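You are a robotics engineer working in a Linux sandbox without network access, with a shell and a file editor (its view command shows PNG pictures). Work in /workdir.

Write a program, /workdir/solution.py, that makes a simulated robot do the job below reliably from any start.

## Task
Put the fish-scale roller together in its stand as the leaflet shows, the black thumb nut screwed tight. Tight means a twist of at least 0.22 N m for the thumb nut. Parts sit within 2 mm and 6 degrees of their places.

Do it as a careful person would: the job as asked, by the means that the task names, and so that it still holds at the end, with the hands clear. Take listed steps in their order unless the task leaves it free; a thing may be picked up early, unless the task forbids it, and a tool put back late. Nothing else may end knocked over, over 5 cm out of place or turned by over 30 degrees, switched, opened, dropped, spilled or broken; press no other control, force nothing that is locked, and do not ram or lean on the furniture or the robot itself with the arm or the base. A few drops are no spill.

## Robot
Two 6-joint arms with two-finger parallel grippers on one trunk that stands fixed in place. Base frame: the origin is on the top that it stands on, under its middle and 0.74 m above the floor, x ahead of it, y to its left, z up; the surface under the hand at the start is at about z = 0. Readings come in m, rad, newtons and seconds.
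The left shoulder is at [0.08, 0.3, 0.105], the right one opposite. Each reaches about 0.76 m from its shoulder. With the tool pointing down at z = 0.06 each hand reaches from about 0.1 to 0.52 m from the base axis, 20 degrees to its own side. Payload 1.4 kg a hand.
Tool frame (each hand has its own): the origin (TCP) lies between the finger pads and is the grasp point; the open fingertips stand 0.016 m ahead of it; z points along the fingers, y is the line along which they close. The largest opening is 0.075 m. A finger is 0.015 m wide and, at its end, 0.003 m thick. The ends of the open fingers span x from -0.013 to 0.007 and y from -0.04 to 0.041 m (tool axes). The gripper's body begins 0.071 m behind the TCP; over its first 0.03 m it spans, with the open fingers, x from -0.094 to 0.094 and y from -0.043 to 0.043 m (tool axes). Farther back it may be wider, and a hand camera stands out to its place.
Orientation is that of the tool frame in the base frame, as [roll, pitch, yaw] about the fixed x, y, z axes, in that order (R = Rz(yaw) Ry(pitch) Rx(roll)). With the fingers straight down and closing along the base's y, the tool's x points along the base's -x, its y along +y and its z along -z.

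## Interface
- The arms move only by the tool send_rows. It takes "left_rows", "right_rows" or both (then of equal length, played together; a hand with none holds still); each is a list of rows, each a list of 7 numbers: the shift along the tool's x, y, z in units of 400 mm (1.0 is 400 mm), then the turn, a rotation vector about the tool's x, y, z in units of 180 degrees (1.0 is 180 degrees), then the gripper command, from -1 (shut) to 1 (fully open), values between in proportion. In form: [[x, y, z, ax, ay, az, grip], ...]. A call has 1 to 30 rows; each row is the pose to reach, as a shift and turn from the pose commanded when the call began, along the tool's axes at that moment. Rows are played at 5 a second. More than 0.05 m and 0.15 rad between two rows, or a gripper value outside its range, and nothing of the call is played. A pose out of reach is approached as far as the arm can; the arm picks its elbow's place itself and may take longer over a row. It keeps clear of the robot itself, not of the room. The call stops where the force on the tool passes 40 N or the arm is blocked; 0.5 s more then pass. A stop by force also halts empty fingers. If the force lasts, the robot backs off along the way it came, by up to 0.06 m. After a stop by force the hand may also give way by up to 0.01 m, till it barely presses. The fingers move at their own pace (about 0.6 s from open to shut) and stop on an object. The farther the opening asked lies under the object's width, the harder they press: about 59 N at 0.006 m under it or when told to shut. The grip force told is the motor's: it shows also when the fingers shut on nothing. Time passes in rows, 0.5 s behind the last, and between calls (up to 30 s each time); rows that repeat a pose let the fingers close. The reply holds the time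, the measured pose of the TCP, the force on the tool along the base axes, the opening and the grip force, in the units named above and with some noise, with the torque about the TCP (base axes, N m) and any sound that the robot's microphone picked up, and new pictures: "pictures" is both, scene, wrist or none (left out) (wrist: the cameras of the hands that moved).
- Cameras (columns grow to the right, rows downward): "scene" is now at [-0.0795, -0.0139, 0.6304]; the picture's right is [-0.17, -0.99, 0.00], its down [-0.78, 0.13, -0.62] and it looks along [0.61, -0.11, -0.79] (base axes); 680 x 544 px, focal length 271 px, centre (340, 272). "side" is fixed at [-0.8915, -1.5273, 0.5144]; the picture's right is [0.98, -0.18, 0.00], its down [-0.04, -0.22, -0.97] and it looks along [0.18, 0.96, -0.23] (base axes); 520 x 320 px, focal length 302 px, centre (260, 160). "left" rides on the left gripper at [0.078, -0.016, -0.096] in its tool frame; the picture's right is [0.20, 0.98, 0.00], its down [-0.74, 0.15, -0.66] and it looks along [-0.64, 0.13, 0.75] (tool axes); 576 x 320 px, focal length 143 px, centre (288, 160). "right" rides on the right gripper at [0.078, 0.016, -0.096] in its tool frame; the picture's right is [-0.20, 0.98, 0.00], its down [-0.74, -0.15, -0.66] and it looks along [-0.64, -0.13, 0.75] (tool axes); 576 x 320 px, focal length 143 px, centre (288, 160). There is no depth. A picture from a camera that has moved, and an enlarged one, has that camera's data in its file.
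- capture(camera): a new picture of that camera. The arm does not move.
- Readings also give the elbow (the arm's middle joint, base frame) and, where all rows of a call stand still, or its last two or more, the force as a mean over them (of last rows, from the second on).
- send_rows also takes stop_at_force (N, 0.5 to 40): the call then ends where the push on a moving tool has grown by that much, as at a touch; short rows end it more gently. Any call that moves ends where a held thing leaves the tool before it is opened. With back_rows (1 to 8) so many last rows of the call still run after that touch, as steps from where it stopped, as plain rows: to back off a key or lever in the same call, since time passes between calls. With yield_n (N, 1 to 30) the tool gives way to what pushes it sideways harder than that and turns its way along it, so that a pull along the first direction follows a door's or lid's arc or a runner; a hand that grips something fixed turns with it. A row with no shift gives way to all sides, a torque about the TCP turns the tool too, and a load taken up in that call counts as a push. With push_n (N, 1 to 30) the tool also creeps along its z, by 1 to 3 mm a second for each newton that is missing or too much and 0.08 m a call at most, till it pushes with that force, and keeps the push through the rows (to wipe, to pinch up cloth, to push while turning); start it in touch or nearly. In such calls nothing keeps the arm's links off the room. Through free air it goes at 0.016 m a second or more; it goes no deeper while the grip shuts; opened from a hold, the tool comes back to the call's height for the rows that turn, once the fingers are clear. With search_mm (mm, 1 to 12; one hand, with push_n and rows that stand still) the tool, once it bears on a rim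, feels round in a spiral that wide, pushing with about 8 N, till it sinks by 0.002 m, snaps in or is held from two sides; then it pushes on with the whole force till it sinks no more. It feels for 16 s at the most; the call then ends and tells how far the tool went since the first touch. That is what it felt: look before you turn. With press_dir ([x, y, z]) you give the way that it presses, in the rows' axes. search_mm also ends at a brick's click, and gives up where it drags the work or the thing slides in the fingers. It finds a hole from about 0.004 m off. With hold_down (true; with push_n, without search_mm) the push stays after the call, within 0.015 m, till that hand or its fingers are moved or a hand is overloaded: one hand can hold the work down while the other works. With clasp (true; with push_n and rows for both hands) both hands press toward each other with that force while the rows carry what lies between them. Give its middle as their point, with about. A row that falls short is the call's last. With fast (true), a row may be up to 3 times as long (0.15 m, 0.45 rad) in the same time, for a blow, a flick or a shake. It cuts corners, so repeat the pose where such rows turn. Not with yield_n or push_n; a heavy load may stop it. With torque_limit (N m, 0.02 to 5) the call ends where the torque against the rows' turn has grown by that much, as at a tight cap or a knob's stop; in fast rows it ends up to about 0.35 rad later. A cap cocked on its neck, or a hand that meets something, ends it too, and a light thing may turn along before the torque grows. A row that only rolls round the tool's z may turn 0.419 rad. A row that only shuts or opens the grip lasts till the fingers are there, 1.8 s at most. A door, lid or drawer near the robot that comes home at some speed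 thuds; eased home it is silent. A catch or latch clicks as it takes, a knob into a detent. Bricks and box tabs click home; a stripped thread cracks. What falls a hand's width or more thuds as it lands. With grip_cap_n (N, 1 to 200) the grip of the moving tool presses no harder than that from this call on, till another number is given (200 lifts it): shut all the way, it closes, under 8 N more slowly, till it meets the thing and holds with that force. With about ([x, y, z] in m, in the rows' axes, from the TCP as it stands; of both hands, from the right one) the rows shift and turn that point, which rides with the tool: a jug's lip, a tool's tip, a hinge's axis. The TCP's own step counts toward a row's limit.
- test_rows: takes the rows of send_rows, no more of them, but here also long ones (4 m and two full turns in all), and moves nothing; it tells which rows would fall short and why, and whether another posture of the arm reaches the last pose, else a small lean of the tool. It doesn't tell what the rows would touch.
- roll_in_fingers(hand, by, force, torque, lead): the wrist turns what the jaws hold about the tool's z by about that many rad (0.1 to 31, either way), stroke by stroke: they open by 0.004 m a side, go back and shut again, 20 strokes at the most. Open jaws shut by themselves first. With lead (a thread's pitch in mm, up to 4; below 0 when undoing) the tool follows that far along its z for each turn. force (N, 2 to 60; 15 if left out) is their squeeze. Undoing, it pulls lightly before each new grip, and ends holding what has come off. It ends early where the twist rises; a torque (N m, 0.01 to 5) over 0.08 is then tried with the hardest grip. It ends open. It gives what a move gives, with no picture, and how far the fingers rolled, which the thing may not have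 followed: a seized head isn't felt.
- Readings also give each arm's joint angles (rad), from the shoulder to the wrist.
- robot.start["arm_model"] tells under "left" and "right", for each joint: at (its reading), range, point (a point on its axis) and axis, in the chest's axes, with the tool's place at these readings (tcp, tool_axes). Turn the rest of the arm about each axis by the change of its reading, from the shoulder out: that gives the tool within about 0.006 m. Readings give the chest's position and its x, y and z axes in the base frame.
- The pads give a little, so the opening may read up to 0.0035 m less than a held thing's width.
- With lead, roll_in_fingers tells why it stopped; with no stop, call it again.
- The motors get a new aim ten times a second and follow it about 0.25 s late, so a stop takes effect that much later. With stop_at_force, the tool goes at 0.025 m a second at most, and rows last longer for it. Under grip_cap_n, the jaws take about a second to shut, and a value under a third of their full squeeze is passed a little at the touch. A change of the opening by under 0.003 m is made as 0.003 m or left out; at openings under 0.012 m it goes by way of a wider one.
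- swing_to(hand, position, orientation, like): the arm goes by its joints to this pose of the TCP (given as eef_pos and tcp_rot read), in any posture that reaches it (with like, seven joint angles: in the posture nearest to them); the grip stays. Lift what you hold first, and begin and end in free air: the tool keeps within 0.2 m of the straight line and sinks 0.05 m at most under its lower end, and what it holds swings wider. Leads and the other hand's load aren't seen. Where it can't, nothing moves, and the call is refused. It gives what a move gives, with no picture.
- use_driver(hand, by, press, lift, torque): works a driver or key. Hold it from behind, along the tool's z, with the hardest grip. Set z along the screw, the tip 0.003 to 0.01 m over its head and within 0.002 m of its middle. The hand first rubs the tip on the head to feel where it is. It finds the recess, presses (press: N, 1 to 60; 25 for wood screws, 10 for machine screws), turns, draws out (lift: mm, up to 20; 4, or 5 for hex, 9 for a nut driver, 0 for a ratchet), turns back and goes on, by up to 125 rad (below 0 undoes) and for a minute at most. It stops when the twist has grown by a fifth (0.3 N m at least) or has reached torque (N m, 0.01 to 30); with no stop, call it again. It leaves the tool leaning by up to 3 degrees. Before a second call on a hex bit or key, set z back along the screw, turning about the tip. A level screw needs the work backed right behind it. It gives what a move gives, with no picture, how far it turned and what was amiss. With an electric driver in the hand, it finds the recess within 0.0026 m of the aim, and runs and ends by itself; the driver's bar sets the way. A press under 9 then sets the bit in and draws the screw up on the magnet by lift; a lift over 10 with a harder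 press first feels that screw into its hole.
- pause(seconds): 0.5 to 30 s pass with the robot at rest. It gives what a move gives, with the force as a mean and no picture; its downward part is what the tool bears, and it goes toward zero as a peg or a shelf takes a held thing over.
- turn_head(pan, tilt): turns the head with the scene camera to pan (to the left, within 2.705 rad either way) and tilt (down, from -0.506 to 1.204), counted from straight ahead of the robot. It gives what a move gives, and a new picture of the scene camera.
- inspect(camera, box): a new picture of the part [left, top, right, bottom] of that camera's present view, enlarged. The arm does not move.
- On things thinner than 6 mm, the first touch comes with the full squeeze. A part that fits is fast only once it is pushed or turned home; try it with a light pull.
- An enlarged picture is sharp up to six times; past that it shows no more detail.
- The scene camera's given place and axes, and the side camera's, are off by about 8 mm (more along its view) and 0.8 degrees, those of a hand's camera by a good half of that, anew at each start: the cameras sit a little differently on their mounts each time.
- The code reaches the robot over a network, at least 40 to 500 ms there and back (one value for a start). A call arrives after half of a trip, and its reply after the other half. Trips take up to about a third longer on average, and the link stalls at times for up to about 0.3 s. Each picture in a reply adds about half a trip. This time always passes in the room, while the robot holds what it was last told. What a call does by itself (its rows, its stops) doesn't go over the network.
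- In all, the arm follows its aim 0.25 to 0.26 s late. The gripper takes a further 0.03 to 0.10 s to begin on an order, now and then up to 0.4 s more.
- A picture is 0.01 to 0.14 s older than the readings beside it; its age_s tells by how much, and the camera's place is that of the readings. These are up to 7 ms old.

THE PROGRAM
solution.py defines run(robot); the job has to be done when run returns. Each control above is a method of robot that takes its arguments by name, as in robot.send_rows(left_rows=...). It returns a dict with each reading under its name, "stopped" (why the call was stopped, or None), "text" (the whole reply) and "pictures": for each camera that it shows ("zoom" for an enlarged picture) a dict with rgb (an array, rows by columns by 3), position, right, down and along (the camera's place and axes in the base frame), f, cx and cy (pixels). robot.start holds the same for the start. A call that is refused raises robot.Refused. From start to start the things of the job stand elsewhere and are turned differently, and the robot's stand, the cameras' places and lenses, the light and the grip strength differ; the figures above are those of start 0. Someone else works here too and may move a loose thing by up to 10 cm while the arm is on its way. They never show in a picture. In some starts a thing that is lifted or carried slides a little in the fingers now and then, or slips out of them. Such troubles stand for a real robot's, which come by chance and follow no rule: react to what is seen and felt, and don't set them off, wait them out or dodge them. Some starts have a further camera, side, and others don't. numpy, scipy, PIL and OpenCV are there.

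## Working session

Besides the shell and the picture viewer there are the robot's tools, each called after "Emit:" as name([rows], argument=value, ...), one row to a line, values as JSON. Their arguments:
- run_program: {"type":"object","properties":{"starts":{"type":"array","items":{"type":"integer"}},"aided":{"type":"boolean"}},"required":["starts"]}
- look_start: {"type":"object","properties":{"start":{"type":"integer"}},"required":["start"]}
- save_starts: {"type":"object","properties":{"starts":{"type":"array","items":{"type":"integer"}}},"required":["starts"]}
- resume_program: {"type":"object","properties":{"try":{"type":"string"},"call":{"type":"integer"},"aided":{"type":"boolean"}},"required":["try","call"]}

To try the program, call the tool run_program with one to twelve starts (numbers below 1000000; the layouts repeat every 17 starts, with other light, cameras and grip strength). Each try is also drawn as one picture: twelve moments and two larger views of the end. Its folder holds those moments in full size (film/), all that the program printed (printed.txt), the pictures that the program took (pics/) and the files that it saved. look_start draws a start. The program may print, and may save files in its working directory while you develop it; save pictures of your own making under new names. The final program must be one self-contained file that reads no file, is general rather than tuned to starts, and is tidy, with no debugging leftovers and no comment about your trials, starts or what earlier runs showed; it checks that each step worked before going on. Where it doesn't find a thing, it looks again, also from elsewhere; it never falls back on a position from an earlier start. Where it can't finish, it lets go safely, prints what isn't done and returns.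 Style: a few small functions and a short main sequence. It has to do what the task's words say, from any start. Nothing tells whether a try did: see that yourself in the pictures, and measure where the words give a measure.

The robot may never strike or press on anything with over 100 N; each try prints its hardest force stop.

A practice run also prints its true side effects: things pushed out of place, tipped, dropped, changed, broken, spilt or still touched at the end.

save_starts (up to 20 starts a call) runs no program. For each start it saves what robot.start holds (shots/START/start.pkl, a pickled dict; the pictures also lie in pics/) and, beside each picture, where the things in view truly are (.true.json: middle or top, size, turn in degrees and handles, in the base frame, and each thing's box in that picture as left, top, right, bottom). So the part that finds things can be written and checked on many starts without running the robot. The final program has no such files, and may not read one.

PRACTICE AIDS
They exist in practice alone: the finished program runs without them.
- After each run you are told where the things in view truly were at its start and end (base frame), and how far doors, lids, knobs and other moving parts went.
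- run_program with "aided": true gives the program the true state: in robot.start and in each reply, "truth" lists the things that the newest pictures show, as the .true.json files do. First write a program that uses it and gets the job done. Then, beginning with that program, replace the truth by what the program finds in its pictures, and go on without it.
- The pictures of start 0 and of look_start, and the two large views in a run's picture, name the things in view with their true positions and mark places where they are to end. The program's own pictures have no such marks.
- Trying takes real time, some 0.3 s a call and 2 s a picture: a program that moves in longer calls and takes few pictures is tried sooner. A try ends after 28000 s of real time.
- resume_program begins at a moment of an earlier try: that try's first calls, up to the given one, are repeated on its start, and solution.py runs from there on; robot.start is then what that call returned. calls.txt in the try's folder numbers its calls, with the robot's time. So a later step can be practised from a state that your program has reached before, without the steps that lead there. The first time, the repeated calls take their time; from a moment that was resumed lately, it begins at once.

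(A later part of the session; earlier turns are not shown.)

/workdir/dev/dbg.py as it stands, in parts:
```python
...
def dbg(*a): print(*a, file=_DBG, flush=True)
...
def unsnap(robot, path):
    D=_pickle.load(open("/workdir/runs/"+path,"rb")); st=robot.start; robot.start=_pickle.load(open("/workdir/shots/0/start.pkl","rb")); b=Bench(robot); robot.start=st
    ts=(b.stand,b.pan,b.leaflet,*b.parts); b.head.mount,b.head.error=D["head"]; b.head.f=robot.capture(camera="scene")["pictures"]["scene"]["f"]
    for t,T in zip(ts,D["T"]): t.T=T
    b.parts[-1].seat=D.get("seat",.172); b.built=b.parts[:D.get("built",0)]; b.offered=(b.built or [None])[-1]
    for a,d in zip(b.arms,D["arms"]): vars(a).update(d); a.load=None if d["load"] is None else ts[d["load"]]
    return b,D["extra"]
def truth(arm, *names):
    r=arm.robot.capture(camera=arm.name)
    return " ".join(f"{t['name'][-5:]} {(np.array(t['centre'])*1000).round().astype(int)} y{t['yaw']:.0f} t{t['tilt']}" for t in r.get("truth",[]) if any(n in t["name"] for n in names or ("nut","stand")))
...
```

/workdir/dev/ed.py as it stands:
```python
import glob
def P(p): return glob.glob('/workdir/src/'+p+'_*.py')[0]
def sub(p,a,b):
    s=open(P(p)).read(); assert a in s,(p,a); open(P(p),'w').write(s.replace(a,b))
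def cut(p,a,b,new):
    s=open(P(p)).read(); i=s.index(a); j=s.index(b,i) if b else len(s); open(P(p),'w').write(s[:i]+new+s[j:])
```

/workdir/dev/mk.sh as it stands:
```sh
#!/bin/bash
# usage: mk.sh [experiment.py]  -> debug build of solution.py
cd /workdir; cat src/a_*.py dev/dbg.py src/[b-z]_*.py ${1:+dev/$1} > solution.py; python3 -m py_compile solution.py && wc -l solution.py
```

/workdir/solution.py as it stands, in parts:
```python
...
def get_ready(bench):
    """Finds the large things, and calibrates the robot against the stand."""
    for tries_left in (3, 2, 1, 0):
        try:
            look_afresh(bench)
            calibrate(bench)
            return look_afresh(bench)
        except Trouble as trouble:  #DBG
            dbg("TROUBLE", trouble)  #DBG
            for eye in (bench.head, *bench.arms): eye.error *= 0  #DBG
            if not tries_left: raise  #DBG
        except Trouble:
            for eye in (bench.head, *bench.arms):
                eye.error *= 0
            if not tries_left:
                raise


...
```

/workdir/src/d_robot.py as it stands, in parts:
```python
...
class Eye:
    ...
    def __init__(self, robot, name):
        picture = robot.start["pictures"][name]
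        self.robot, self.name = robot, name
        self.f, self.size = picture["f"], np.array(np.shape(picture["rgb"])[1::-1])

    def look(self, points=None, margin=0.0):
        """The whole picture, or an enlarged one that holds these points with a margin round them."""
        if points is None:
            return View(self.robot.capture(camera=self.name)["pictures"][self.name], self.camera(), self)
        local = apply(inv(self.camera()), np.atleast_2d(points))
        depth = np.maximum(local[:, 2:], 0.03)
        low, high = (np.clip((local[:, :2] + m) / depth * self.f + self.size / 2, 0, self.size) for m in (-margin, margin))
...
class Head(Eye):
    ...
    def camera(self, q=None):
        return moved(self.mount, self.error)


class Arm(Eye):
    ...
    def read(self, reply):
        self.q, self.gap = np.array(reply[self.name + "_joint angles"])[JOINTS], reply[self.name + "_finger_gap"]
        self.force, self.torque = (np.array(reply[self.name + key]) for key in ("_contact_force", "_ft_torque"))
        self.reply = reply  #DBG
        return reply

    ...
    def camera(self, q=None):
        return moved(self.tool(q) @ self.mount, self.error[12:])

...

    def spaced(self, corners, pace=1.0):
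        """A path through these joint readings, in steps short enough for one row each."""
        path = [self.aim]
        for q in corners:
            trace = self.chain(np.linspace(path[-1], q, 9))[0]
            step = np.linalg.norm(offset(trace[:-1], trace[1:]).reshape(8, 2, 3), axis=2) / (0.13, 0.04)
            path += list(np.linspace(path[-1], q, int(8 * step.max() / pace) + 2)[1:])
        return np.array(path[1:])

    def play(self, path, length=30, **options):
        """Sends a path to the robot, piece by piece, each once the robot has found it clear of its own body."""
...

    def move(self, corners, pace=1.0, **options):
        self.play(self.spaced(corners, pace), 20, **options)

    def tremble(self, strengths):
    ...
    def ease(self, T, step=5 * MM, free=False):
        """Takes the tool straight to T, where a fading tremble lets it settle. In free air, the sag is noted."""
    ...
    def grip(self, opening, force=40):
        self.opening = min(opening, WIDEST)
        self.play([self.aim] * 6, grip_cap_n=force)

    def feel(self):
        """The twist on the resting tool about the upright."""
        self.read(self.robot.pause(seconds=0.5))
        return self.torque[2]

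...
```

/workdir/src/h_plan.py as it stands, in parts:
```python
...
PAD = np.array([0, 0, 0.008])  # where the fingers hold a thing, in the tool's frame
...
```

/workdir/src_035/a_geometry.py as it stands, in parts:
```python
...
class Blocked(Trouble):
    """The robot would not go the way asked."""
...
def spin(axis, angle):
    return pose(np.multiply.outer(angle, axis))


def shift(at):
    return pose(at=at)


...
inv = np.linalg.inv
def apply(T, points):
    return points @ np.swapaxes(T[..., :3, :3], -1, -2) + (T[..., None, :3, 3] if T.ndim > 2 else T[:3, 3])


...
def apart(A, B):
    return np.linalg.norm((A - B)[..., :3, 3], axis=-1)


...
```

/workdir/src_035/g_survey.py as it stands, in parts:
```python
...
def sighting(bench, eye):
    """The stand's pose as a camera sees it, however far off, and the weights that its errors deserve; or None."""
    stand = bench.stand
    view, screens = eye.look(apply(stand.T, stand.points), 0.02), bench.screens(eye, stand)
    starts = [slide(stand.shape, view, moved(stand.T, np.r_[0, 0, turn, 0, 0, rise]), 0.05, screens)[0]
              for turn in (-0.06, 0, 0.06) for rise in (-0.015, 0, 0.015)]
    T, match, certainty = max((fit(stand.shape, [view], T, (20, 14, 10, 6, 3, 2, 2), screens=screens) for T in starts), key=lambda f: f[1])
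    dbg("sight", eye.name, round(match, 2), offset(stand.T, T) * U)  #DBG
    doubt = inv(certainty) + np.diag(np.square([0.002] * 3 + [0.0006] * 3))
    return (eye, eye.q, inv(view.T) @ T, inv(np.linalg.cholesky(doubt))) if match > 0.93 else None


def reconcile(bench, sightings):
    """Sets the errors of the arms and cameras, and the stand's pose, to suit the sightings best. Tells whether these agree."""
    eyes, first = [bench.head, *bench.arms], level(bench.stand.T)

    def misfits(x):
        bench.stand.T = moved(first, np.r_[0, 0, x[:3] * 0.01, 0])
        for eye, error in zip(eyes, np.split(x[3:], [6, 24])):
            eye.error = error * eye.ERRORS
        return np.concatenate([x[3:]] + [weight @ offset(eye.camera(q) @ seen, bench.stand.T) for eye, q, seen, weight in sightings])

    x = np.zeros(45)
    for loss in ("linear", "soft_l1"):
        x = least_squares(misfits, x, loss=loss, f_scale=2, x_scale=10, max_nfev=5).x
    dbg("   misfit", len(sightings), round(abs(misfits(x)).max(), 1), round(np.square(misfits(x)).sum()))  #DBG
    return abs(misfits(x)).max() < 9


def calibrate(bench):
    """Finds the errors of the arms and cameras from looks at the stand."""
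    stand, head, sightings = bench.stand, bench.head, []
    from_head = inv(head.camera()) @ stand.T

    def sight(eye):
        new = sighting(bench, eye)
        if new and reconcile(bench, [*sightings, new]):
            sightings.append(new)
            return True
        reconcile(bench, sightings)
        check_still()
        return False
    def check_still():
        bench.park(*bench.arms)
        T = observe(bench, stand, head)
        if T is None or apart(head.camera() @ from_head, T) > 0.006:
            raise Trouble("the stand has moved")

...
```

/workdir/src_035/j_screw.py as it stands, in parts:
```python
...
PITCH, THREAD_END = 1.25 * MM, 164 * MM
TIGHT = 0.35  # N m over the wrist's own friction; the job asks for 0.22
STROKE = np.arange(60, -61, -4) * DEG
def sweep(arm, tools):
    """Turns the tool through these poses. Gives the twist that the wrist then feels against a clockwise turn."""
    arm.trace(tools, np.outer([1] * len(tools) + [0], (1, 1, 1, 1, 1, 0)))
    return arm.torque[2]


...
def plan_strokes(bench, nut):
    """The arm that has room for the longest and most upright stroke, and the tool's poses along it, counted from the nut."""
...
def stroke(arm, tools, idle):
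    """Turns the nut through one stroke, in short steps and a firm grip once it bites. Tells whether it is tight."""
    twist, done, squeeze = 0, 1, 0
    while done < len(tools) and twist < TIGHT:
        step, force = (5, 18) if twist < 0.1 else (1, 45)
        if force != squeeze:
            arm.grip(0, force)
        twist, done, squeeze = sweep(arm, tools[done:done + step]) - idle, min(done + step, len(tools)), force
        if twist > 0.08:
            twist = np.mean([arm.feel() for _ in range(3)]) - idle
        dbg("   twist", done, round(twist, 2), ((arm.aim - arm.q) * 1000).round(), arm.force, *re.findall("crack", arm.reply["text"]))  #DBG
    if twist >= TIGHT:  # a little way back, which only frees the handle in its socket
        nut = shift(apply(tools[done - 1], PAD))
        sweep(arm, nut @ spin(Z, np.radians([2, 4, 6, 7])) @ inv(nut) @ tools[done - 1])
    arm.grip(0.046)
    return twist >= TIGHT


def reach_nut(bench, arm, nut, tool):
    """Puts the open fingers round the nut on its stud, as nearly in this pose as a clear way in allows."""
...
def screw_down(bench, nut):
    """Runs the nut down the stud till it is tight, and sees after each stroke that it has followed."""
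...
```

```bash
cd /workdir; cat runs/039_start104/dbg.txt | tr '\n' ' ' | sed 's/sight left/\n/g' | cut -c1-150
```

```text
search stand scene [213.14 200.67   0.  ] 1.0   measure stand scene 1.00 1.00 [-0.7  0.4 -0.1  0.8  0.3 -1. ] #1 t6 look round 9.0 0 [214. 201.  -1.] 
 1.0 [ -1.64   1.11  -4.15   1.25 -18.77  -7.85]   t 2.7 [ 510. -778. 2316. 1018. 1614.  623.] 
 1.0 [ 0.18  0.22 -0.74 13.86  3.12 -8.05]   t 3.9 [ 517. -780. 2316. 1018. 1630.  635.] 
 1.0 [ 0.21  0.2  -0.74 13.9   3.15 -8.07]   t 5.2 [ 517. -780. 2316. 1018. 1630.  635.] 
 1.0 [ 0.19  0.21 -0.75 13.88  3.14 -8.06]   t 6.4 [ 517. -780. 2316. 1018. 1630.  635.] 
 1.0 [ 0.24  0.21 -0.72 13.89  3.18 -8.08]   t 7.7 [ 517. -780. 2316. 1018. 1630.  635.] 
 1.0 [ 0.21  0.21 -0.74 13.89  3.15 -8.08]   t 8.9 [ 517. -780. 2316. 1018. 1630.  635.] 
 1.0 [ 0.21  0.22 -0.74 13.88  3.15 -8.07]   t 10.2 [ 517. -780. 2316. 1018. 1630.  635.] 
 1.0 [ 0.22  0.2  -0.73 13.9   3.16 -8.07]   t 11.4 [ 517. -780. 2316. 1018. 1630.  635.] 
 1.0 [ 0.22  0.21 -0.74 13.9   3.16 -8.08]   t 12.7 [ 517. -780. 2316. 1018. 1630.  635.] 
 1.0 [ 0.22  0.2  -0.74 13.91  3.16 -8.07]   t 17.4 [ 517. -780. 2316. 1018. 1630.  635.] 
 1.0 [ 0.21  0.21 -0.73 13.88  3.15 -8.06]   t 22.2 [ 517. -780. 2316. 1018. 1630.  635.] 
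 1.0 [ 0.21  0.21 -0.75 13.9   3.15 -8.05]   t 26.9 [ 517. -780. 2316. 1018. 1630.  635.] travel 3.5 
 0.98 [-0.45  0.21 -1.11  8.64  3.27 -7.78]   t 3.5 [ 796. -215. 2032. 1337. 1473.  176.] 
 0.97 [-0.4   0.24 -0.97  8.42  3.44 -7.7 ]   t 4.7 [ 798. -215. 2033. 1337. 1473.  187.] 
 0.97 [-0.35  0.24 -0.94  8.43  3.47 -7.7 ]   t 6.0 [ 798. -215. 2033. 1337. 1473.  187.] 
 0.97 [-0.4   0.25 -0.96  8.41  3.43 -7.68]   t 7.2 [ 798. -215. 2033. 1337. 1473.  187.] 
 0.97 [-0.37  0.24 -0.95  8.43  3.46 -7.7 ]   t 8.4 [ 798. -215. 2033. 1337. 1473.  187.] 
 0.97 [-0.38  0.22 -0.97  8.46  3.45 -7.71]   t 9.7 [ 798. -215. 2033. 1337. 1473.  187.] 
 0.97 [-0.41  0.24 -0.97  8.41  3.41 -7.65]   t 10.9 [ 798. -215. 2033. 1337. 1473.  187.] 
 0.97 [-0.44  0.23 -0.99  8.42  3.4  -7.66]   t 12.2 [ 798. -215. 2033. 1337. 1473.  187.] 
 0.97 [-0.41  0.24 -0.97  8.42  3.42 -7.68]   t 13.4 [ 798. -215. 2033. 1337. 1473.  187.] 
 0.97 [-0.41  0.23 -0.96  8.43  3.42 -7.67]   t 18.2 [ 798. -215. 2033. 1337. 1473.  187.] 
 0.97 [-0.39  0.22 -0.95  8.45  3.45 -7.67]   t 22.9 [ 798. -215. 2033. 1337. 1473.  187.] 
 0.97 [-0.42  0.22 -0.96  8.46  3.42 -7.68]   t 27.6 [ 798. -215. 2033. 1337. 1473.  187.] 
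```

```bash
cd /workdir/dev; cat > e_.py <<'EOF'
from ed import *
sub('d','''    def move(self, corners, pace=1.0, **options):
        self.play(self.spaced(corners, pace), 20, **options)
''','''    def wait(self, seconds):
        self.read(self.robot.pause(seconds=seconds))

    def move(self, corners, pace=1.0):
        """Goes through these joint readings, and lets the soft joints come to rest."""
        self.play(self.spaced(corners, pace), 20)
        self.wait(1.5)
''')
sub('d','''        self.read(self.robot.pause(seconds=0.5))
        return''','''        self.wait(0.5)
        return''')
sub('d','def spaced(self, corners, pace=1.0):','def spaced(self, corners, pace):')
sub('g','max_nfev=5','max_nfev=8')
sub('g','''    from_head = inv(head.camera()) @ stand.T
''','')
sub('g','apart(head.camera() @ from_head, T)','apart(stand.T, T)')
sub('g','if match > 0.93 else None','if match > (0.8 if eye is bench.head else 0.93) else None')
EOF
python3 e_.py; ./mk.sh; cat und.py; awk 'length>140' ../src/*.py | grep -v "#DBG" | wc -l; awk 'length>120' ../src/*.py | grep -v "#DBG" | wc -l
```

```text
1514 solution.py
import ast,builtins,sys
t=ast.parse(open('/workdir/solution.py').read()); names=set(dir(builtins)); used=set(); attrs=set(); defs=set()
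for n in ast.walk(t):
    if isinstance(n,(ast.FunctionDef,ast.ClassDef)): names.add(n.name); defs.add(n.name)
    elif isinstance(n,ast.arg): names.add(n.arg)
    elif isinstance(n,ast.alias): names.add(n.asname or n.name); defs.add(n.asname or n.name)
    elif isinstance(n,ast.ExceptHandler): names.add(n.name)
    elif isinstance(n,ast.Attribute): attrs.add(n.attr)
    elif isinstance(n,ast.Name): (used if isinstance(n.ctx,ast.Load) else names).add(n.id); defs.add(n.id)
print('undefined',used-names,'unused',defs-used-attrs)
6
58
```

```bash
cd /workdir/dev; cat > e_.py <<'EOF'
from ed import *
sub('d','''        self.f, self.size = picture["f"], np.array(np.shape(picture["rgb"])[1::-1])
''','''        self.f, self.size = picture["f"], np.array(np.shape(picture["rgb"])[1::-1])

    def ask(self, control, **arguments):
        try:
            return getattr(self.robot, control)(**arguments)
        except self.robot.Refused as refusal:
            raise Blocked(f"the robot refuses: {refusal}") from refusal
''')
import re
s=open(P('d')).read(); s=re.sub(r'self\.robot\.(capture|inspect|test_rows|send_rows|pause|swing_to)\(',r'self.ask("\1", ',s); open(P('d'),'w').write(s)
EOF
python3 e_.py; grep -n "ask(" ../src/*.py | cut -c1-150; grep "^look round" ../runs/037_start108/dbg.txt | tail -1 | cut -c1-50; ls ../runs/037_start108 | tr '\n' ' '; grep -n swing_to ../runs/037_start108/calls.txt | tail -3 | cut -c1-120; tail -22 ../runs/037_start108/dbg.txt | cut -c1-120
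```

```text
../src/d_robot.py:39:    def ask(self, control, **arguments):
../src/d_robot.py:48:            return View(self.ask("capture", camera=self.name)["pictures"][self.name], self.camera(), self)
../src/d_robot.py:55:        return View(self.ask("inspect", camera=self.name, box=box)["pictures"]["zoom"], self.camera(), self, depth.mean())
../src/d_robot.py:163:            short = re.search(r"fall short: row (\d+)", self.ask("test_rows", **rows)["text"])
../src/d_robot.py:168:            stopped = self.read(self.ask("send_rows", **rows, **options))["stopped"]
../src/d_robot.py:174:        self.read(self.ask("pause", seconds=seconds))
../src/d_robot.py:226:        self.read(self.ask("swing_to", hand=self.name, position=T[:3, 3].tolist(), orientation=angles.tolist()))
look round 896.8 7 [342. 110.   0.] [593. 121.   6
calls.txt dbg.txt film film.png m pics printed.txt solution.py state200.pkl state340.pkl state422.pkl state499.pkl state588.pkl state59.pkl state694.pkl state770.pkl state897.pkl state9.pkl views.pkl 506:506 769.8 s swing_to
588:588 896.8 s swing_to
1047:1047 1454.6 s swing_to
  stroke 17 0.06 [342.36 108.92 166.25] 0.3
   twist 6 0.01 [ -7. -12.  22. -24.  -7. -16.] [ 3.5 -3.5  5.5]
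   twist 11 0.03 [ -7. -15.  27. -30.  -9. -12.] [ 2.2 -2.4  1.7]
   twist 16 0.03 [ -7.  -8.  17. -25. -14. -16.] [ 1.6 -1.8  3.3]
   twist 21 0.03 [ -5.  -1.   9. -15. -11. -14.] [-2.8  0.6  0.6]
   twist 26 0.03 [ -7.  -3.  10. -14. -17. -18.] [-2.8  2.1  0.9]
   twist 31 -0.03 [ -6.  -5.  15. -15. -18. -18.] [-3.3  2.   0. ]
  measure thumb nut left 0.96 0.99 [  0.   -0.  -29.3   0.2  -0.2  -0.6] #193 t2944
  stroke 18 0.06 [342.58 108.74 165.62] 0.2
   twist 6 0.03 [ -7. -13.  27. -26.  -7. -13.] [ 2.4 -2.9  3.1]
   twist 11 0.05 [ -7.  -8.  23. -25. -10. -19.] [ 4.4 -4.5  6.1]
   twist 16 0.03 [ -5.  -4.  16. -20. -11. -17.] [ 3.6 -3.6  5.2]
   twist 21 0.12 [ -5.   0.   9. -15. -20. -23.] [-2.5  0.6  0.9]
   twist 22 0.12 [ -4.   0.  11. -16. -19. -22.] [-1.9  1.  -0.2]
   twist 23 0.16 [ -5.  -1.  12. -17. -20. -24.] [-3.5  1.3  0.7]
   twist 24 0.2 [ -6.  -3.  13. -17. -21. -28.] [-3.7  2.4  0.9]
   twist 25 0.23 [ -4.  -4.  16. -16. -23. -37.] [0.5 0.  1.6]
   twist 26 0.22 [ -4.  -0.  13. -13. -21. -37.] [ 0.1 -0.9  1.4]
   twist 27 0.25 [ -5.  -0.  12. -11. -23. -44.] [ 0.1 -0.5  2.1]
   twist 28 0.35 [ -3.  -2.  15. -12. -22. -43.] [ 0.4 -1.   0. ]
   ease [-4. -4.  7. -8. -3. -5.] [-0.5 -1.1  1.7] [-1.   0.3 -2.1]
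   ease [ -4.  -2.   8. -10.  -3.  -6.] [-0.9 -0.9  2.3] [-2.6  2.4 -3.2]
```

```bash
cd /workdir/dev; cat > e43.py <<'EOF'

def run(robot):
    bench,_=unsnap(robot,"037_start108/state897.pkl"); nut=bench.parts[-1]
    screw_down(bench,nut)
    dbg("DONE",robot.pause(seconds=0.5)["t"])
    arm, tools = plan_strokes(bench, nut); mid=shift(nut.T[:3,3])@tools[len(tools)//2]
    reach_nut(bench,arm,nut,mid); mid=shift(nut.T[:3,3])@tools[len(tools)//2]; arm.ease(mid,free=True); arm.grip(0,45)
    c=shift(apply(mid,PAD)); last=0
    def to(d):
        sweep(arm,c@spin(Z,np.radians([d]))@inv(c)@mid); s=arm.reply.get("sound"); m=np.mean([arm.feel() for _ in range(8)])
        dbg("turn",d,round(m,3),((arm.aim-arm.q)*1000).round()[3:],s,truth(arm,"nut","handle","stand")); return m
    for d in range(2,31,2): to(d)
    for d in range(26,-61,-4):
        if to(d)>1.0: break
EOF
./mk.sh e43.py
```

```text
1534 solution.py
```

Emit:
resume_program(try="037_start108", call=588, aided=true)

```text
start 108: the program ran to its end; ended at 1877 s after 888 calls; force stops 0; side effects: roller knob is still touched; picture: runs/040_start108/film.png
truly, at the start (base frame, m): roller stand middle [0.263, 0.157, 0.023], turned 11.0 degrees; roller handle middle [0.392, -0.167, 0.09], turned 62.0 degrees; stitch disc middle [0.332, -0.166, 0.022], turned -83.0 degrees; narrow spacer middle [0.254, -0.071, 0.023], turned -83.0 degrees; scale drum middle [0.139, -0.184, 0.022], turned 73.0 degrees; wide spacer middle [0.127, -0.093, 0.015], turned -122.0 degrees; stitch disc middle [0.318, -0.062, 0.022], turned -83.0 degrees; thumb nut middle [0.22, -0.22, 0.018], turned 64.0 degrees; roller pan middle [0.306, -0.124, 0.016], turned -83.0 degrees; leaflet middle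 [0.601, 0.12, 0.133], turned -84.0 degrees; sprinkles jar middle [0.295, -0.635, 0.035], turned -91.0 degrees
truly, at the end (base frame, m): roller stand middle [0.354, 0.11, 0.023], turned -17.0 degrees; roller handle middle [0.354, 0.11, 0.094], turned -22.0 degrees; stitch disc middle [0.354, 0.11, 0.161], turned -76.0 degrees; scale drum middle [0.353, 0.111, 0.128], turned 156.0 degrees; wide spacer middle [0.353, 0.11, 0.149], turned 115.0 degrees; stitch disc middle [0.353, 0.111, 0.101], turned -94.0 degrees; thumb nut middle [0.354, 0.11, 0.175], turned 68.0 degrees; leaflet middle [0.601, 0.12, 0.133], turned -84.0 degrees; sprinkles jar middle [0.295, -0.635, 0.035], turned -91.0 degrees; roller pan middle [0.306, -0.124, 0.016], turned -82.0 degrees
```

```bash
cd /workdir; grep -B12 DONE runs/040*/dbg.txt | cut -c1-100; grep "^turn" runs/040*/dbg.txt | sed 's/\[[0-9]* [0-9]* *[0-9]*\]//g' | cut -c1-130
```

```text
  stroke 18 0.04 [342.69 109.11 165.17] 0.3
   twist 6 0.05 [ -9. -13.  24. -22. -11. -15.] [ 3.2 -2.9  4.4]
   twist 11 0.05 [ -8. -10.  21. -20. -14. -22.] [ 0.8 -0.4  0.7]
   twist 16 0.08 [ -8.  -5.  14. -15. -13. -18.] [ 2.7 -3.6  5. ]
   twist 21 0.14 [ -6.  -1.   9. -11. -17. -28.] [-0.5 -0.8  0.1]
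   twist 22 0.21 [ -4.   2.   4.  -7. -14. -27.] [-2.   1.2  0.2]
   twist 23 0.22 [ -3.   3.   4.  -6. -16. -34.] [-3.   1.3  0.4]
   twist 24 0.21 [ -7.  -1.   9.  -7. -20. -40.] [ 0.6 -0.6  1.5]
   twist 25 0.28 [ -7.  -3.  10.  -8. -20. -43.] [ 0.6 -0.3  1.5]
   twist 26 0.35 [ -6.  -2.  11.  -9. -20. -45.] [ 1.1 -0.5  2.1]
   ease [-9. -4.  6. -3. -6. -7.] [-0.3 -2.8  1. ] [-1.8  0.6 -1.1]
   ease [-7. -6.  5. -2. -6. -7.] [-0.  -2.4  0.2] [-1.3  1.7 -3. ]
DONE 1466.8
turn 2 -0.049 [-4. -2.  2.] None stand  y-1 t0 andle  y0 t0 b nut  y122 t0
turn 4 -0.069 [-6. -3. -1.] None stand  y-1 t0 andle  y2 t0 b nut  y125 t0
turn 6 -0.165 [-5.  0. 19.] None stand  y-1 t0 andle  y3 t0 b nut  y125 t0
turn 8 -0.28 [-4.  2. 26.] None stand  y-1 t0 andle  y3 t0 b nut  y127 t0
turn 10 -0.254 [-7.  4. 27.] None stand  y-1 t0 andle  y3 t0 b nut  y128 t0
turn 12 -0.254 [-6.  3. 27.] None stand  y-1 t0 andle  y3 t0 b nut  y130 t0
turn 14 -0.235 [-5.  3. 23.] None stand  y-1 t0 andle  y3 t0 b nut  y133 t0
turn 16 -0.238 [-4.  1. 18.] None stand  y-1 t0 andle  y3 t0 b nut  y135 t0
turn 18 -0.218 [-2. -1. 15.] None stand  y-1 t0 andle  y3 t0 b nut  y137 t0
turn 20 -0.18 [-5. -0. 16.] None stand  y-1 t0 andle  y3 t0 b nut  y139 t0
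turn 22 -0.162 [-4.  1. 18.] None stand  y-1 t0 andle  y3 t0 b nut  y141 t0
turn 24 -0.169 [-3. -2. 12.] None stand  y-1 t0 andle  y3 t0 b nut  y143 t0
turn 26 -0.148 [-3. -0. 12.] None stand  y-1 t0 andle  y3 t0 b nut  y145 t0
turn 28 -0.138 [-3. -2. 12.] None stand  y-1 t0 andle  y3 t0 b nut  y147 t0
turn 30 -0.152 [ 1. -1. 12.] None stand  y-1 t0 andle  y3 t0 b nut  y149 t0
turn 26 0.05 [ -8.  -9. -18.] None stand  y-1 t0 andle  y0 t0 b nut  y146 t0
turn 22 0.07 [-10. -10. -12.] None stand  y-1 t0 andle  y-4 t0 b nut  y142 t0
turn 18 0.149 [ -9. -13. -23.] None stand  y-1 t0 andle  y-5 t0 b nut  y139 t0
turn 14 0.171 [ -7. -17. -26.] None stand  y-1 t0 andle  y-5 t0 b nut  y135 t0
turn 10 0.202 [ -9. -14. -25.] None stand  y-1 t0 andle  y-6 t0 b nut  y131 t0
turn 6 0.242 [ -8. -14. -27.] None stand  y-1 t0 andle  y-6 t0 b nut  y127 t0
turn 2 0.255 [ -7. -16. -31.] None stand  y-1 t0 andle  y-6 t0 b nut  y123 t0
turn -2 0.306 [ -7. -16. -31.] None stand  y-1 t0 andle  y-6 t0 b nut  y119 t0
turn -6 0.328 [ -5. -17. -37.] None stand  y-1 t0 andle  y-6 t0 b nut  y116 t0
turn -10 0.419 [ -3. -17. -38.] None stand  y-1 t0 andle  y-6 t0 b nut  y112 t0
turn -14 0.436 [ -0. -22. -50.] None stand  y-1 t0 andle  y-6 t0 b nut  y109 t0
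turn -18 0.47 [  4. -23. -50.] None stand  y-1 t0 andle  y-6 t0 b nut  y105 t0
turn -22 0.519 [  1. -19. -50.] None stand  y-1 t0 andle  y-6 t0 b nut  y101 t0
turn -26 0.586 [  3. -21. -54.] None stand  y-1 t0 andle  y-6 t0 b nut  y98 t0
turn -30 0.528 [  4. -22. -54.] None stand  y-2 t0 andle  y-7 t0 b nut  y94 t0
turn -34 0.561 [  8. -23. -56.] None stand  y-3 t0 andle  y-8 t0 b nut  y90 t0
turn -38 0.615 [  8. -21. -58.] None stand  y-5 t0 andle  y-10 t0 b nut  y87 t0
turn -42 0.596 [  8. -22. -54.] None stand  y-7 t0 andle  y-13 t0 b nut  y83 t0
turn -46 0.569 [  3. -26. -58.] None stand  y-10 t0 andle  y-15 t0 b nut  y79 t0
turn -50 0.585 [  8. -25. -58.] None stand  y-12 t0 andle  y-17 t0 b nut  y76 t0
turn -54 0.581 [ 11. -24. -56.] None stand  y-14 t0 andle  y-19 t0 b nut  y72 t0
turn -58 0.548 [  5. -26. -56.] None stand  y-17 t0 andle  y-22 t0 b nut  y68 t0
```

```bash
cd /workdir/dev; cat > e_.py <<'EOF'
from ed import *
sub('j','TIGHT = 0.35  # N m over the wrist\'s own friction; the job asks for 0.22','TIGHT = 0.3  # N m over the wrist\'s own friction, to be felt in three steps; the job asks for 0.22')
sub('j','''    twist, done, squeeze = 0, 1, 0
    while done < len(tools) and twist < TIGHT:
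''','''    twist, done, squeeze, hard_steps = 0, 1, 0, 0
    while done < len(tools) and hard_steps < 3:
''')
sub('j','''for _ in range(3)]) - idle
''','''for _ in range(4)]) - idle
        hard_steps += twist >= TIGHT
''')
sub('j','    if twist >= TIGHT:  # a','    if hard_steps == 3:  # a')
sub('j','    return twist >= TIGHT','    return hard_steps == 3')
EOF
python3 e_.py; ./mk.sh; cd ..; for d in runs/03[57]*; do grep "^   twist" $d/dbg.txt | tail -9 | awk '{printf "%s ", $3} END{print ""}'; done
```

```text
1521 solution.py
0.06 0.15 0.21 0.2 0.23 0.32 0.33 0.34 0.43 
0.07 0.13 0.13 0.16 0.2 0.24 0.26 0.32 0.38 
-0.02 0.03 0.06 0.1 0.13 0.15 0.15 0.29 0.35 
0.04 0.11 0.16 0.18 0.25 0.25 0.29 0.33 0.39 
0.06 0.04 0.08 0.19 0.24 0.25 0.32 0.35 0.42 
0.08 0.07 0.08 0.13 0.2 0.22 0.27 0.32 0.36 
0.08 0.14 0.17 0.17 0.21 0.27 0.29 0.35 0.39 
0.01 0.01 0.04 0.06 0.08 0.15 0.29 0.34 0.41 
0.15 0.08 0.27 0.27 0.29 0.3 0.34 0.31 0.39 
0.03 0.04 -0.0 0.09 0.2 0.28 0.32 0.33 0.4 
0.09 0.09 0.07 0.15 0.19 0.22 0.28 0.29 0.36 
0.03 0.04 0.06 0.16 0.24 0.27 0.31 0.34 0.41 
0.01 -0.01 0.03 0.09 0.21 0.24 0.29 0.32 0.38 
0.04 0.04 -0.05 0.08 0.22 0.27 0.3 0.35 0.4 
0.0 0.0 0.04 0.06 0.07 0.22 0.24 0.3 0.35 
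0.03 0.12 0.12 0.16 0.2 0.23 0.22 0.25 0.35 
0.06 0.03 0.14 0.13 0.13 0.25 0.25 0.33 0.38 
0.01 0.05 0.04 0.12 0.1 0.17 0.24 0.27 0.35 
0.07 0.11 0.16 0.2 0.23 0.25 0.31 0.34 0.4 
0.03 0.04 0.04 0.08 0.03 0.18 0.27 0.3 0.36 
0.04 0.04 0.06 0.09 0.19 0.24 0.29 0.34 0.38 
0.11 0.16 0.18 0.21 0.14 0.23 0.28 0.33 0.36 
0.06 0.04 0.04 0.1 0.13 0.24 0.3 0.35 0.4 
0.05 0.01 0.04 0.07 0.16 0.19 0.3 0.33 0.38 
```

```bash
cd /workdir/dev; cat > final.sh <<'EOF'
#!/bin/bash
cd /workdir; cat src/[a-k]_*.py | grep -v '#DBG$' > solution.py; python3 -m py_compile solution.py && wc -l solution.py; python3 dev/und.py
EOF
chmod +x final.sh; cat > e_.py <<'EOF'
from ed import *
sub('k','''        except Trouble as trouble:  #DBG
            dbg("TROUBLE", trouble)  #DBG
            for eye in (bench.head, *bench.arms): eye.error *= 0  #DBG
            if not tries_left: raise  #DBG
        except Trouble:
''','''        except Trouble:
            dbg("TROUBLE", __import__("sys").exc_info()[1])  #DBG
''')
sub('k','''        except Trouble as trouble:
            dbg("TROUBLE", trouble)  #DBG
''','''        except Trouble:
            dbg("TROUBLE", __import__("sys").exc_info()[1])  #DBG
''')
EOF
python3 e_.py; ./final.sh; cd ../src; awk 'length>120 && !/#DBG$/ {print substr(FILENAME,1,1) FNR ":" $0}' *.py
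```

```text
1469 solution.py
undefined set() unused {'_', 'run'}
a140:    return Solid(*[circle(r - c, z, n, at) for c, z in ((chamfer, z0), (0, z0 + chamfer), (0, z1 - chamfer), (chamfer, z1))])
a156:        lines = np.concatenate([loop(solid.outline(view.pixels(apply(M, solid.points)))) for solid in self.solids] + self.creases)
b32:    shape = Shape([grip, collar, rod(4.9, 84, 152, 0.8), rod(3.6, 152, 164, 0.7)], [loop(circle(15.5, 84)), loop(rectangle(12, 12, 1.6, 4))])
b63:    corners = np.array([(115, 151), (106, 160), (-106, 160), (-115, 151), (-115, -151), (-106, -160), (106, -160), (115, -151)])
b67:    return Thing("pan", Shape([], creases), [block(108, 153, 0, 8, 14), block(25, 25, 8, 32, at=(-15, 95)), *rim, *pegs], 1)
b72:        return loop(np.array([(x, 0.4545 * up - 96.5, 0.892 * up) for x, up in ((-half, low), (half, low), (half, high), (-half, high))]) * MM)
c18:        self.rgb = cv2.resize(np.asarray(picture["rgb"], np.float32) / 255, None, fx=scale, fy=scale, interpolation=cv2.INTER_AREA)
d23:    return [Solid((np.array(middle + end) * MM + Y * gap / 2) * (1, side, 1)) for side in (1, -1) for end in (lower, upper)]
d51:        low, high = (np.clip((local[:, :2] + m) / depth * self.f + self.size / 2, 0, self.size) for m in (-margin, margin))
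d55:        return View(self.ask("inspect", camera=self.name, box=box)["pictures"]["zoom"], self.camera(), self, depth.mean())
d70:    """An arm, steered by its joint readings. Its errors are those of the joints, of its foot and of the camera mount."""
d71:    ERRORS = np.r_[0.012, 0.012, 0.015, 0.05, 0.05, 0.05, 0.02, 0.02, 0.001, [0.015] * 3, [0.007] * 3, 0.003, 0.003, 0.007]
d77:        self.zero, self.limits, points, axes = (np.array(model[key])[JOINTS] for key in ("at", "range", "point", "axis"))
d104:        """The true angles for these readings: each joint has its own error, and a bounded share in a shift of the tool."""
d123:        hand = [block(55, 60, -190, -57, at=(-42, 0)), block(50, 12, -130, -100, at=(50, 0)), block(20, 32, -128, -88, at=(88, 0))]
d139:        angles = self.SQUARE + np.c_[-self.side * heading, shoulder, elbow, pitch - shoulder - elbow, self.side * sway, self.side * roll]
d143:        room = np.c_[q - self.limits[:, 0], self.limits[:, 1] - q, 1.25 - abs(sway), 2 * (0.985 - stretch), 5 * (radius - 0.05)].min(1)
d199:        self.trace(moved(here, np.linspace(0, way, count + 1)[1:]), np.r_[[1.3] * count, np.linspace(1.8, 0.6, 14), 0][:, None])
d230:        return (shift(self.points[0] * (1, 1, 0)) @ spin(Z, heading) @ shift(np.multiply.outer(out, X) + np.multiply.outer(z, Z))
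e51:        return np.float32(np.clip((light if colour == "white" else -0.8 * light) / 0.25 - 0.6, 0, 1) * np.clip(3 - strength / 0.12, 0, 1))
e52:    return np.float32(np.clip((tint @ unit(colour - np.mean(colour)) / strength - 0.8) / 0.12, 0, 1) * np.clip(strength / 0.15 - 0.8, 0, 1))
e56:    """The places on the bench that look most like a patch of the part's colour and size, then those that look as round."""
e62:    seen[seen] = view.shows(places) & ~np.any([solid.hides(apply(inv(T), view.T[:3, 3]), apply(inv(T), places)) for solid, T in screens], axis=0)
e63:    patch = cv2.GaussianBlur(patch * seen, (0, 0), 0.8 * r / CELL) - 1.5 * cv2.GaussianBlur(patch * seen, (0, 0), 2 * r / CELL)
e99:        tries.append(slide(part.shape, view, shift(view.ground(pixel, height)) @ A @ shift(-part.middle), 0.012 + part.middle[2] / 2))
f4:BODY = [Solid(circle(40, 0, 8), circle(22, 400, 8, (-65, 0))), rod(52, 0, 12, n=8),  # the head's pole and the arms' feet
f5:        *[solid for y in (300, -300) for solid in (rod(52, 0, 150, n=8, at=(60, y)), block(36, 100, 0, 22, at=(60, y)))]]
f14:        self.built, self.offered, self.tight = [], None, False  # the parts seen in their places, and the last one brought there
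f33:        in_pan = self.pan.T is not None and (abs((inv(self.pan.T) @ T)[:2, 3]) < self.pan.bulk[0].points[:, :2].max(0) + margin).all()
f38:        return [(solid, thing.T) for thing in things if thing.T is not None and thing not in but for solid in thing.bulk]
f44:            found += [(solid, arm.tool()) for solid in finger_solids(arm.gap + 0.005)] + (arm.solids() if arm is not eye else [])
f62:        others = [solid.distance(centres) for solid in ROOM] + [solid.distance(apply(inv(T), centres)) for solid, T in self.solids()]
f76:            return (self.risk(arm, q, arm.gap, np.minimum(margin, away / 4), True) < limit) & (room > 0) & (abs(same - q).max(1) < 0.02)
f87:            blocked = [(a, b) for a, b in zip(way, way[1:]) if not clear(np.linspace(nodes[a], nodes[b], int(12 * cost[a, b]))).all()]
g14:        return max((fit(shape, views, start, reach + (5, 3, 2, 2), spread, screens) for start in starts for reach in reaches), key=lambda f: f[1])
g48:    for at in blobs(thing, view, plain, bench.screens(eye, thing, bench.stand, bench.pan) + [(solid, np.eye(4)) for solid in BODY]):
g49:        if best[1] < (0.82 if thing.turns == 4 else 0.68) and sum(np.linalg.norm((at - place)[:2]) < 0.025 for place in thing.missed) < 2:
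g116:    T, match, certainty = max((fit(stand.shape, [view], T, (20, 14, 10, 6, 3, 2, 2), screens=screens) for T in starts), key=lambda f: f[1])
g119:    return (eye, eye.q, inv(view.T) @ T, inv(np.linalg.cholesky(doubt))) if match > (0.8 if eye is bench.head else 0.93) else None
g123:    """Sets the errors of the arms and cameras, and the stand's pose, to suit the sightings best. Tells whether these agree."""
g130:        return np.concatenate([x[3:]] + [weight @ offset(eye.camera(q) @ seen, bench.stand.T) for eye, q, seen, weight in sightings])
h12:    return shift(np.outer(part.bands[:, 1], Z))[:, None, None] @ spin(Z, YAWS) @ spin(Y, -LEANS)[:, None] @ POINTING_DOWN @ shift(-PAD)
h27:    """How cramped the arm is at these tool poses (by band first), raised by each of the rises; infinite if they are impossible."""
h43:    costs = np.array([awkwardness(bench, arm, part.T @ grips(part), part.bands[:, 0] + room, (0, HOVER)) for room in rooms])
h44:    return costs.min(0) + 0.3 * np.arange(len(part.bands))[:, None, None], part.bands[:, :1, None] + rooms[costs.argmin(0)]
h61:    cost += np.interp(abs(underside[..., 1] / underside[..., 2]), (0.9, 1.1), (0, 4), right=np.inf)  # the camera has to see it go in
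h68:    solids = [(solid, T) for solid, T in bench.solids(part) if solid is not bench.pan.bulk[0]] + [(solid, np.eye(4)) for solid in BODY]
h72:        T = shift([x, y, 0]) @ spin(Z, way / 2 if part.turns == 4 else way) @ spin(Y, lean) @ shift(-Z * part.height / 2)
h84:    """How the part best gets nearer to its seat: the arm, grip and opening, and where to lay it down for a new grip, if at all."""
i14:    for turns, slides, least in (([0], [0], 0.68), ([0, -15, 15, -30, 30, -50, 50], slides, 0.45)) if arm.holding() else ():
i15:        guesses = [pads @ spin(Y, turn * DEG) @ shift(-PAD) @ arm.hold @ shift(Z * by) for turn in turns for by in slides]
i55:        rise = max(0.02 - (apply(arm.held(), arm.load.points)[:, 2].min() - entry(arm.load) if arm.load else at[2] - SHAFT_TIP - 0.01), 0)
i87:    cost = drop_costs(bench, arm, arm.load, tools, np.array([arm.gap]))[0] + awkwardness(bench, arm, tools, [arm.gap + 0.02], [rise])
i112:        shape = Shape([Solid(solid.points + Z * p.seat) for p in built for solid in p.shape.solids], [p.shape.creases[0] + Z * p.seat for p in built])
i116:            T = fit(Shape(shape.solids[2:]), views, T, (5, 3, 2), [0.01, 0.01] + [1e-4] * 4, bench.screens(arm, stand, *built), above=max(0.13, part.seat + MM))[0]
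j24:    """The arm that has room for the longest and most upright stroke, and the tool's poses along it, counted from the nut."""
j64:    if not reach_for(bench, arm, nut, ways_in[np.argmin(pick_costs(bench, arm, nut)[0][0].ravel() + 3 * unlike)], 0.052):
k94:        print(f"Stopped, as {trouble}:", ", ".join(undone + ["the thumb nut is not tight"] * (not bench.tight)) or "a hand is not clear")
```

```bash
cd /workdir; wc -l solution.py src/*.py; cat dev/final.sh; awk 'length>120 && !/#DBG$/' src/*.py | wc -l
```

```text
  1469 solution.py
   170 src/a_geometry.py
    76 src/b_models.py
   112 src/c_vision.py
   244 src/d_robot.py
   107 src/e_search.py
   124 src/f_bench.py
   169 src/g_survey.py
   110 src/h_plan.py
   187 src/i_handling.py
    99 src/j_screw.py
    94 src/k_main.py
  2961 total
#!/bin/bash
cd /workdir; cat src/[a-k]_*.py | grep -v '#DBG$' > solution.py; python3 -m py_compile solution.py && wc -l solution.py; python3 dev/und.py
58
```

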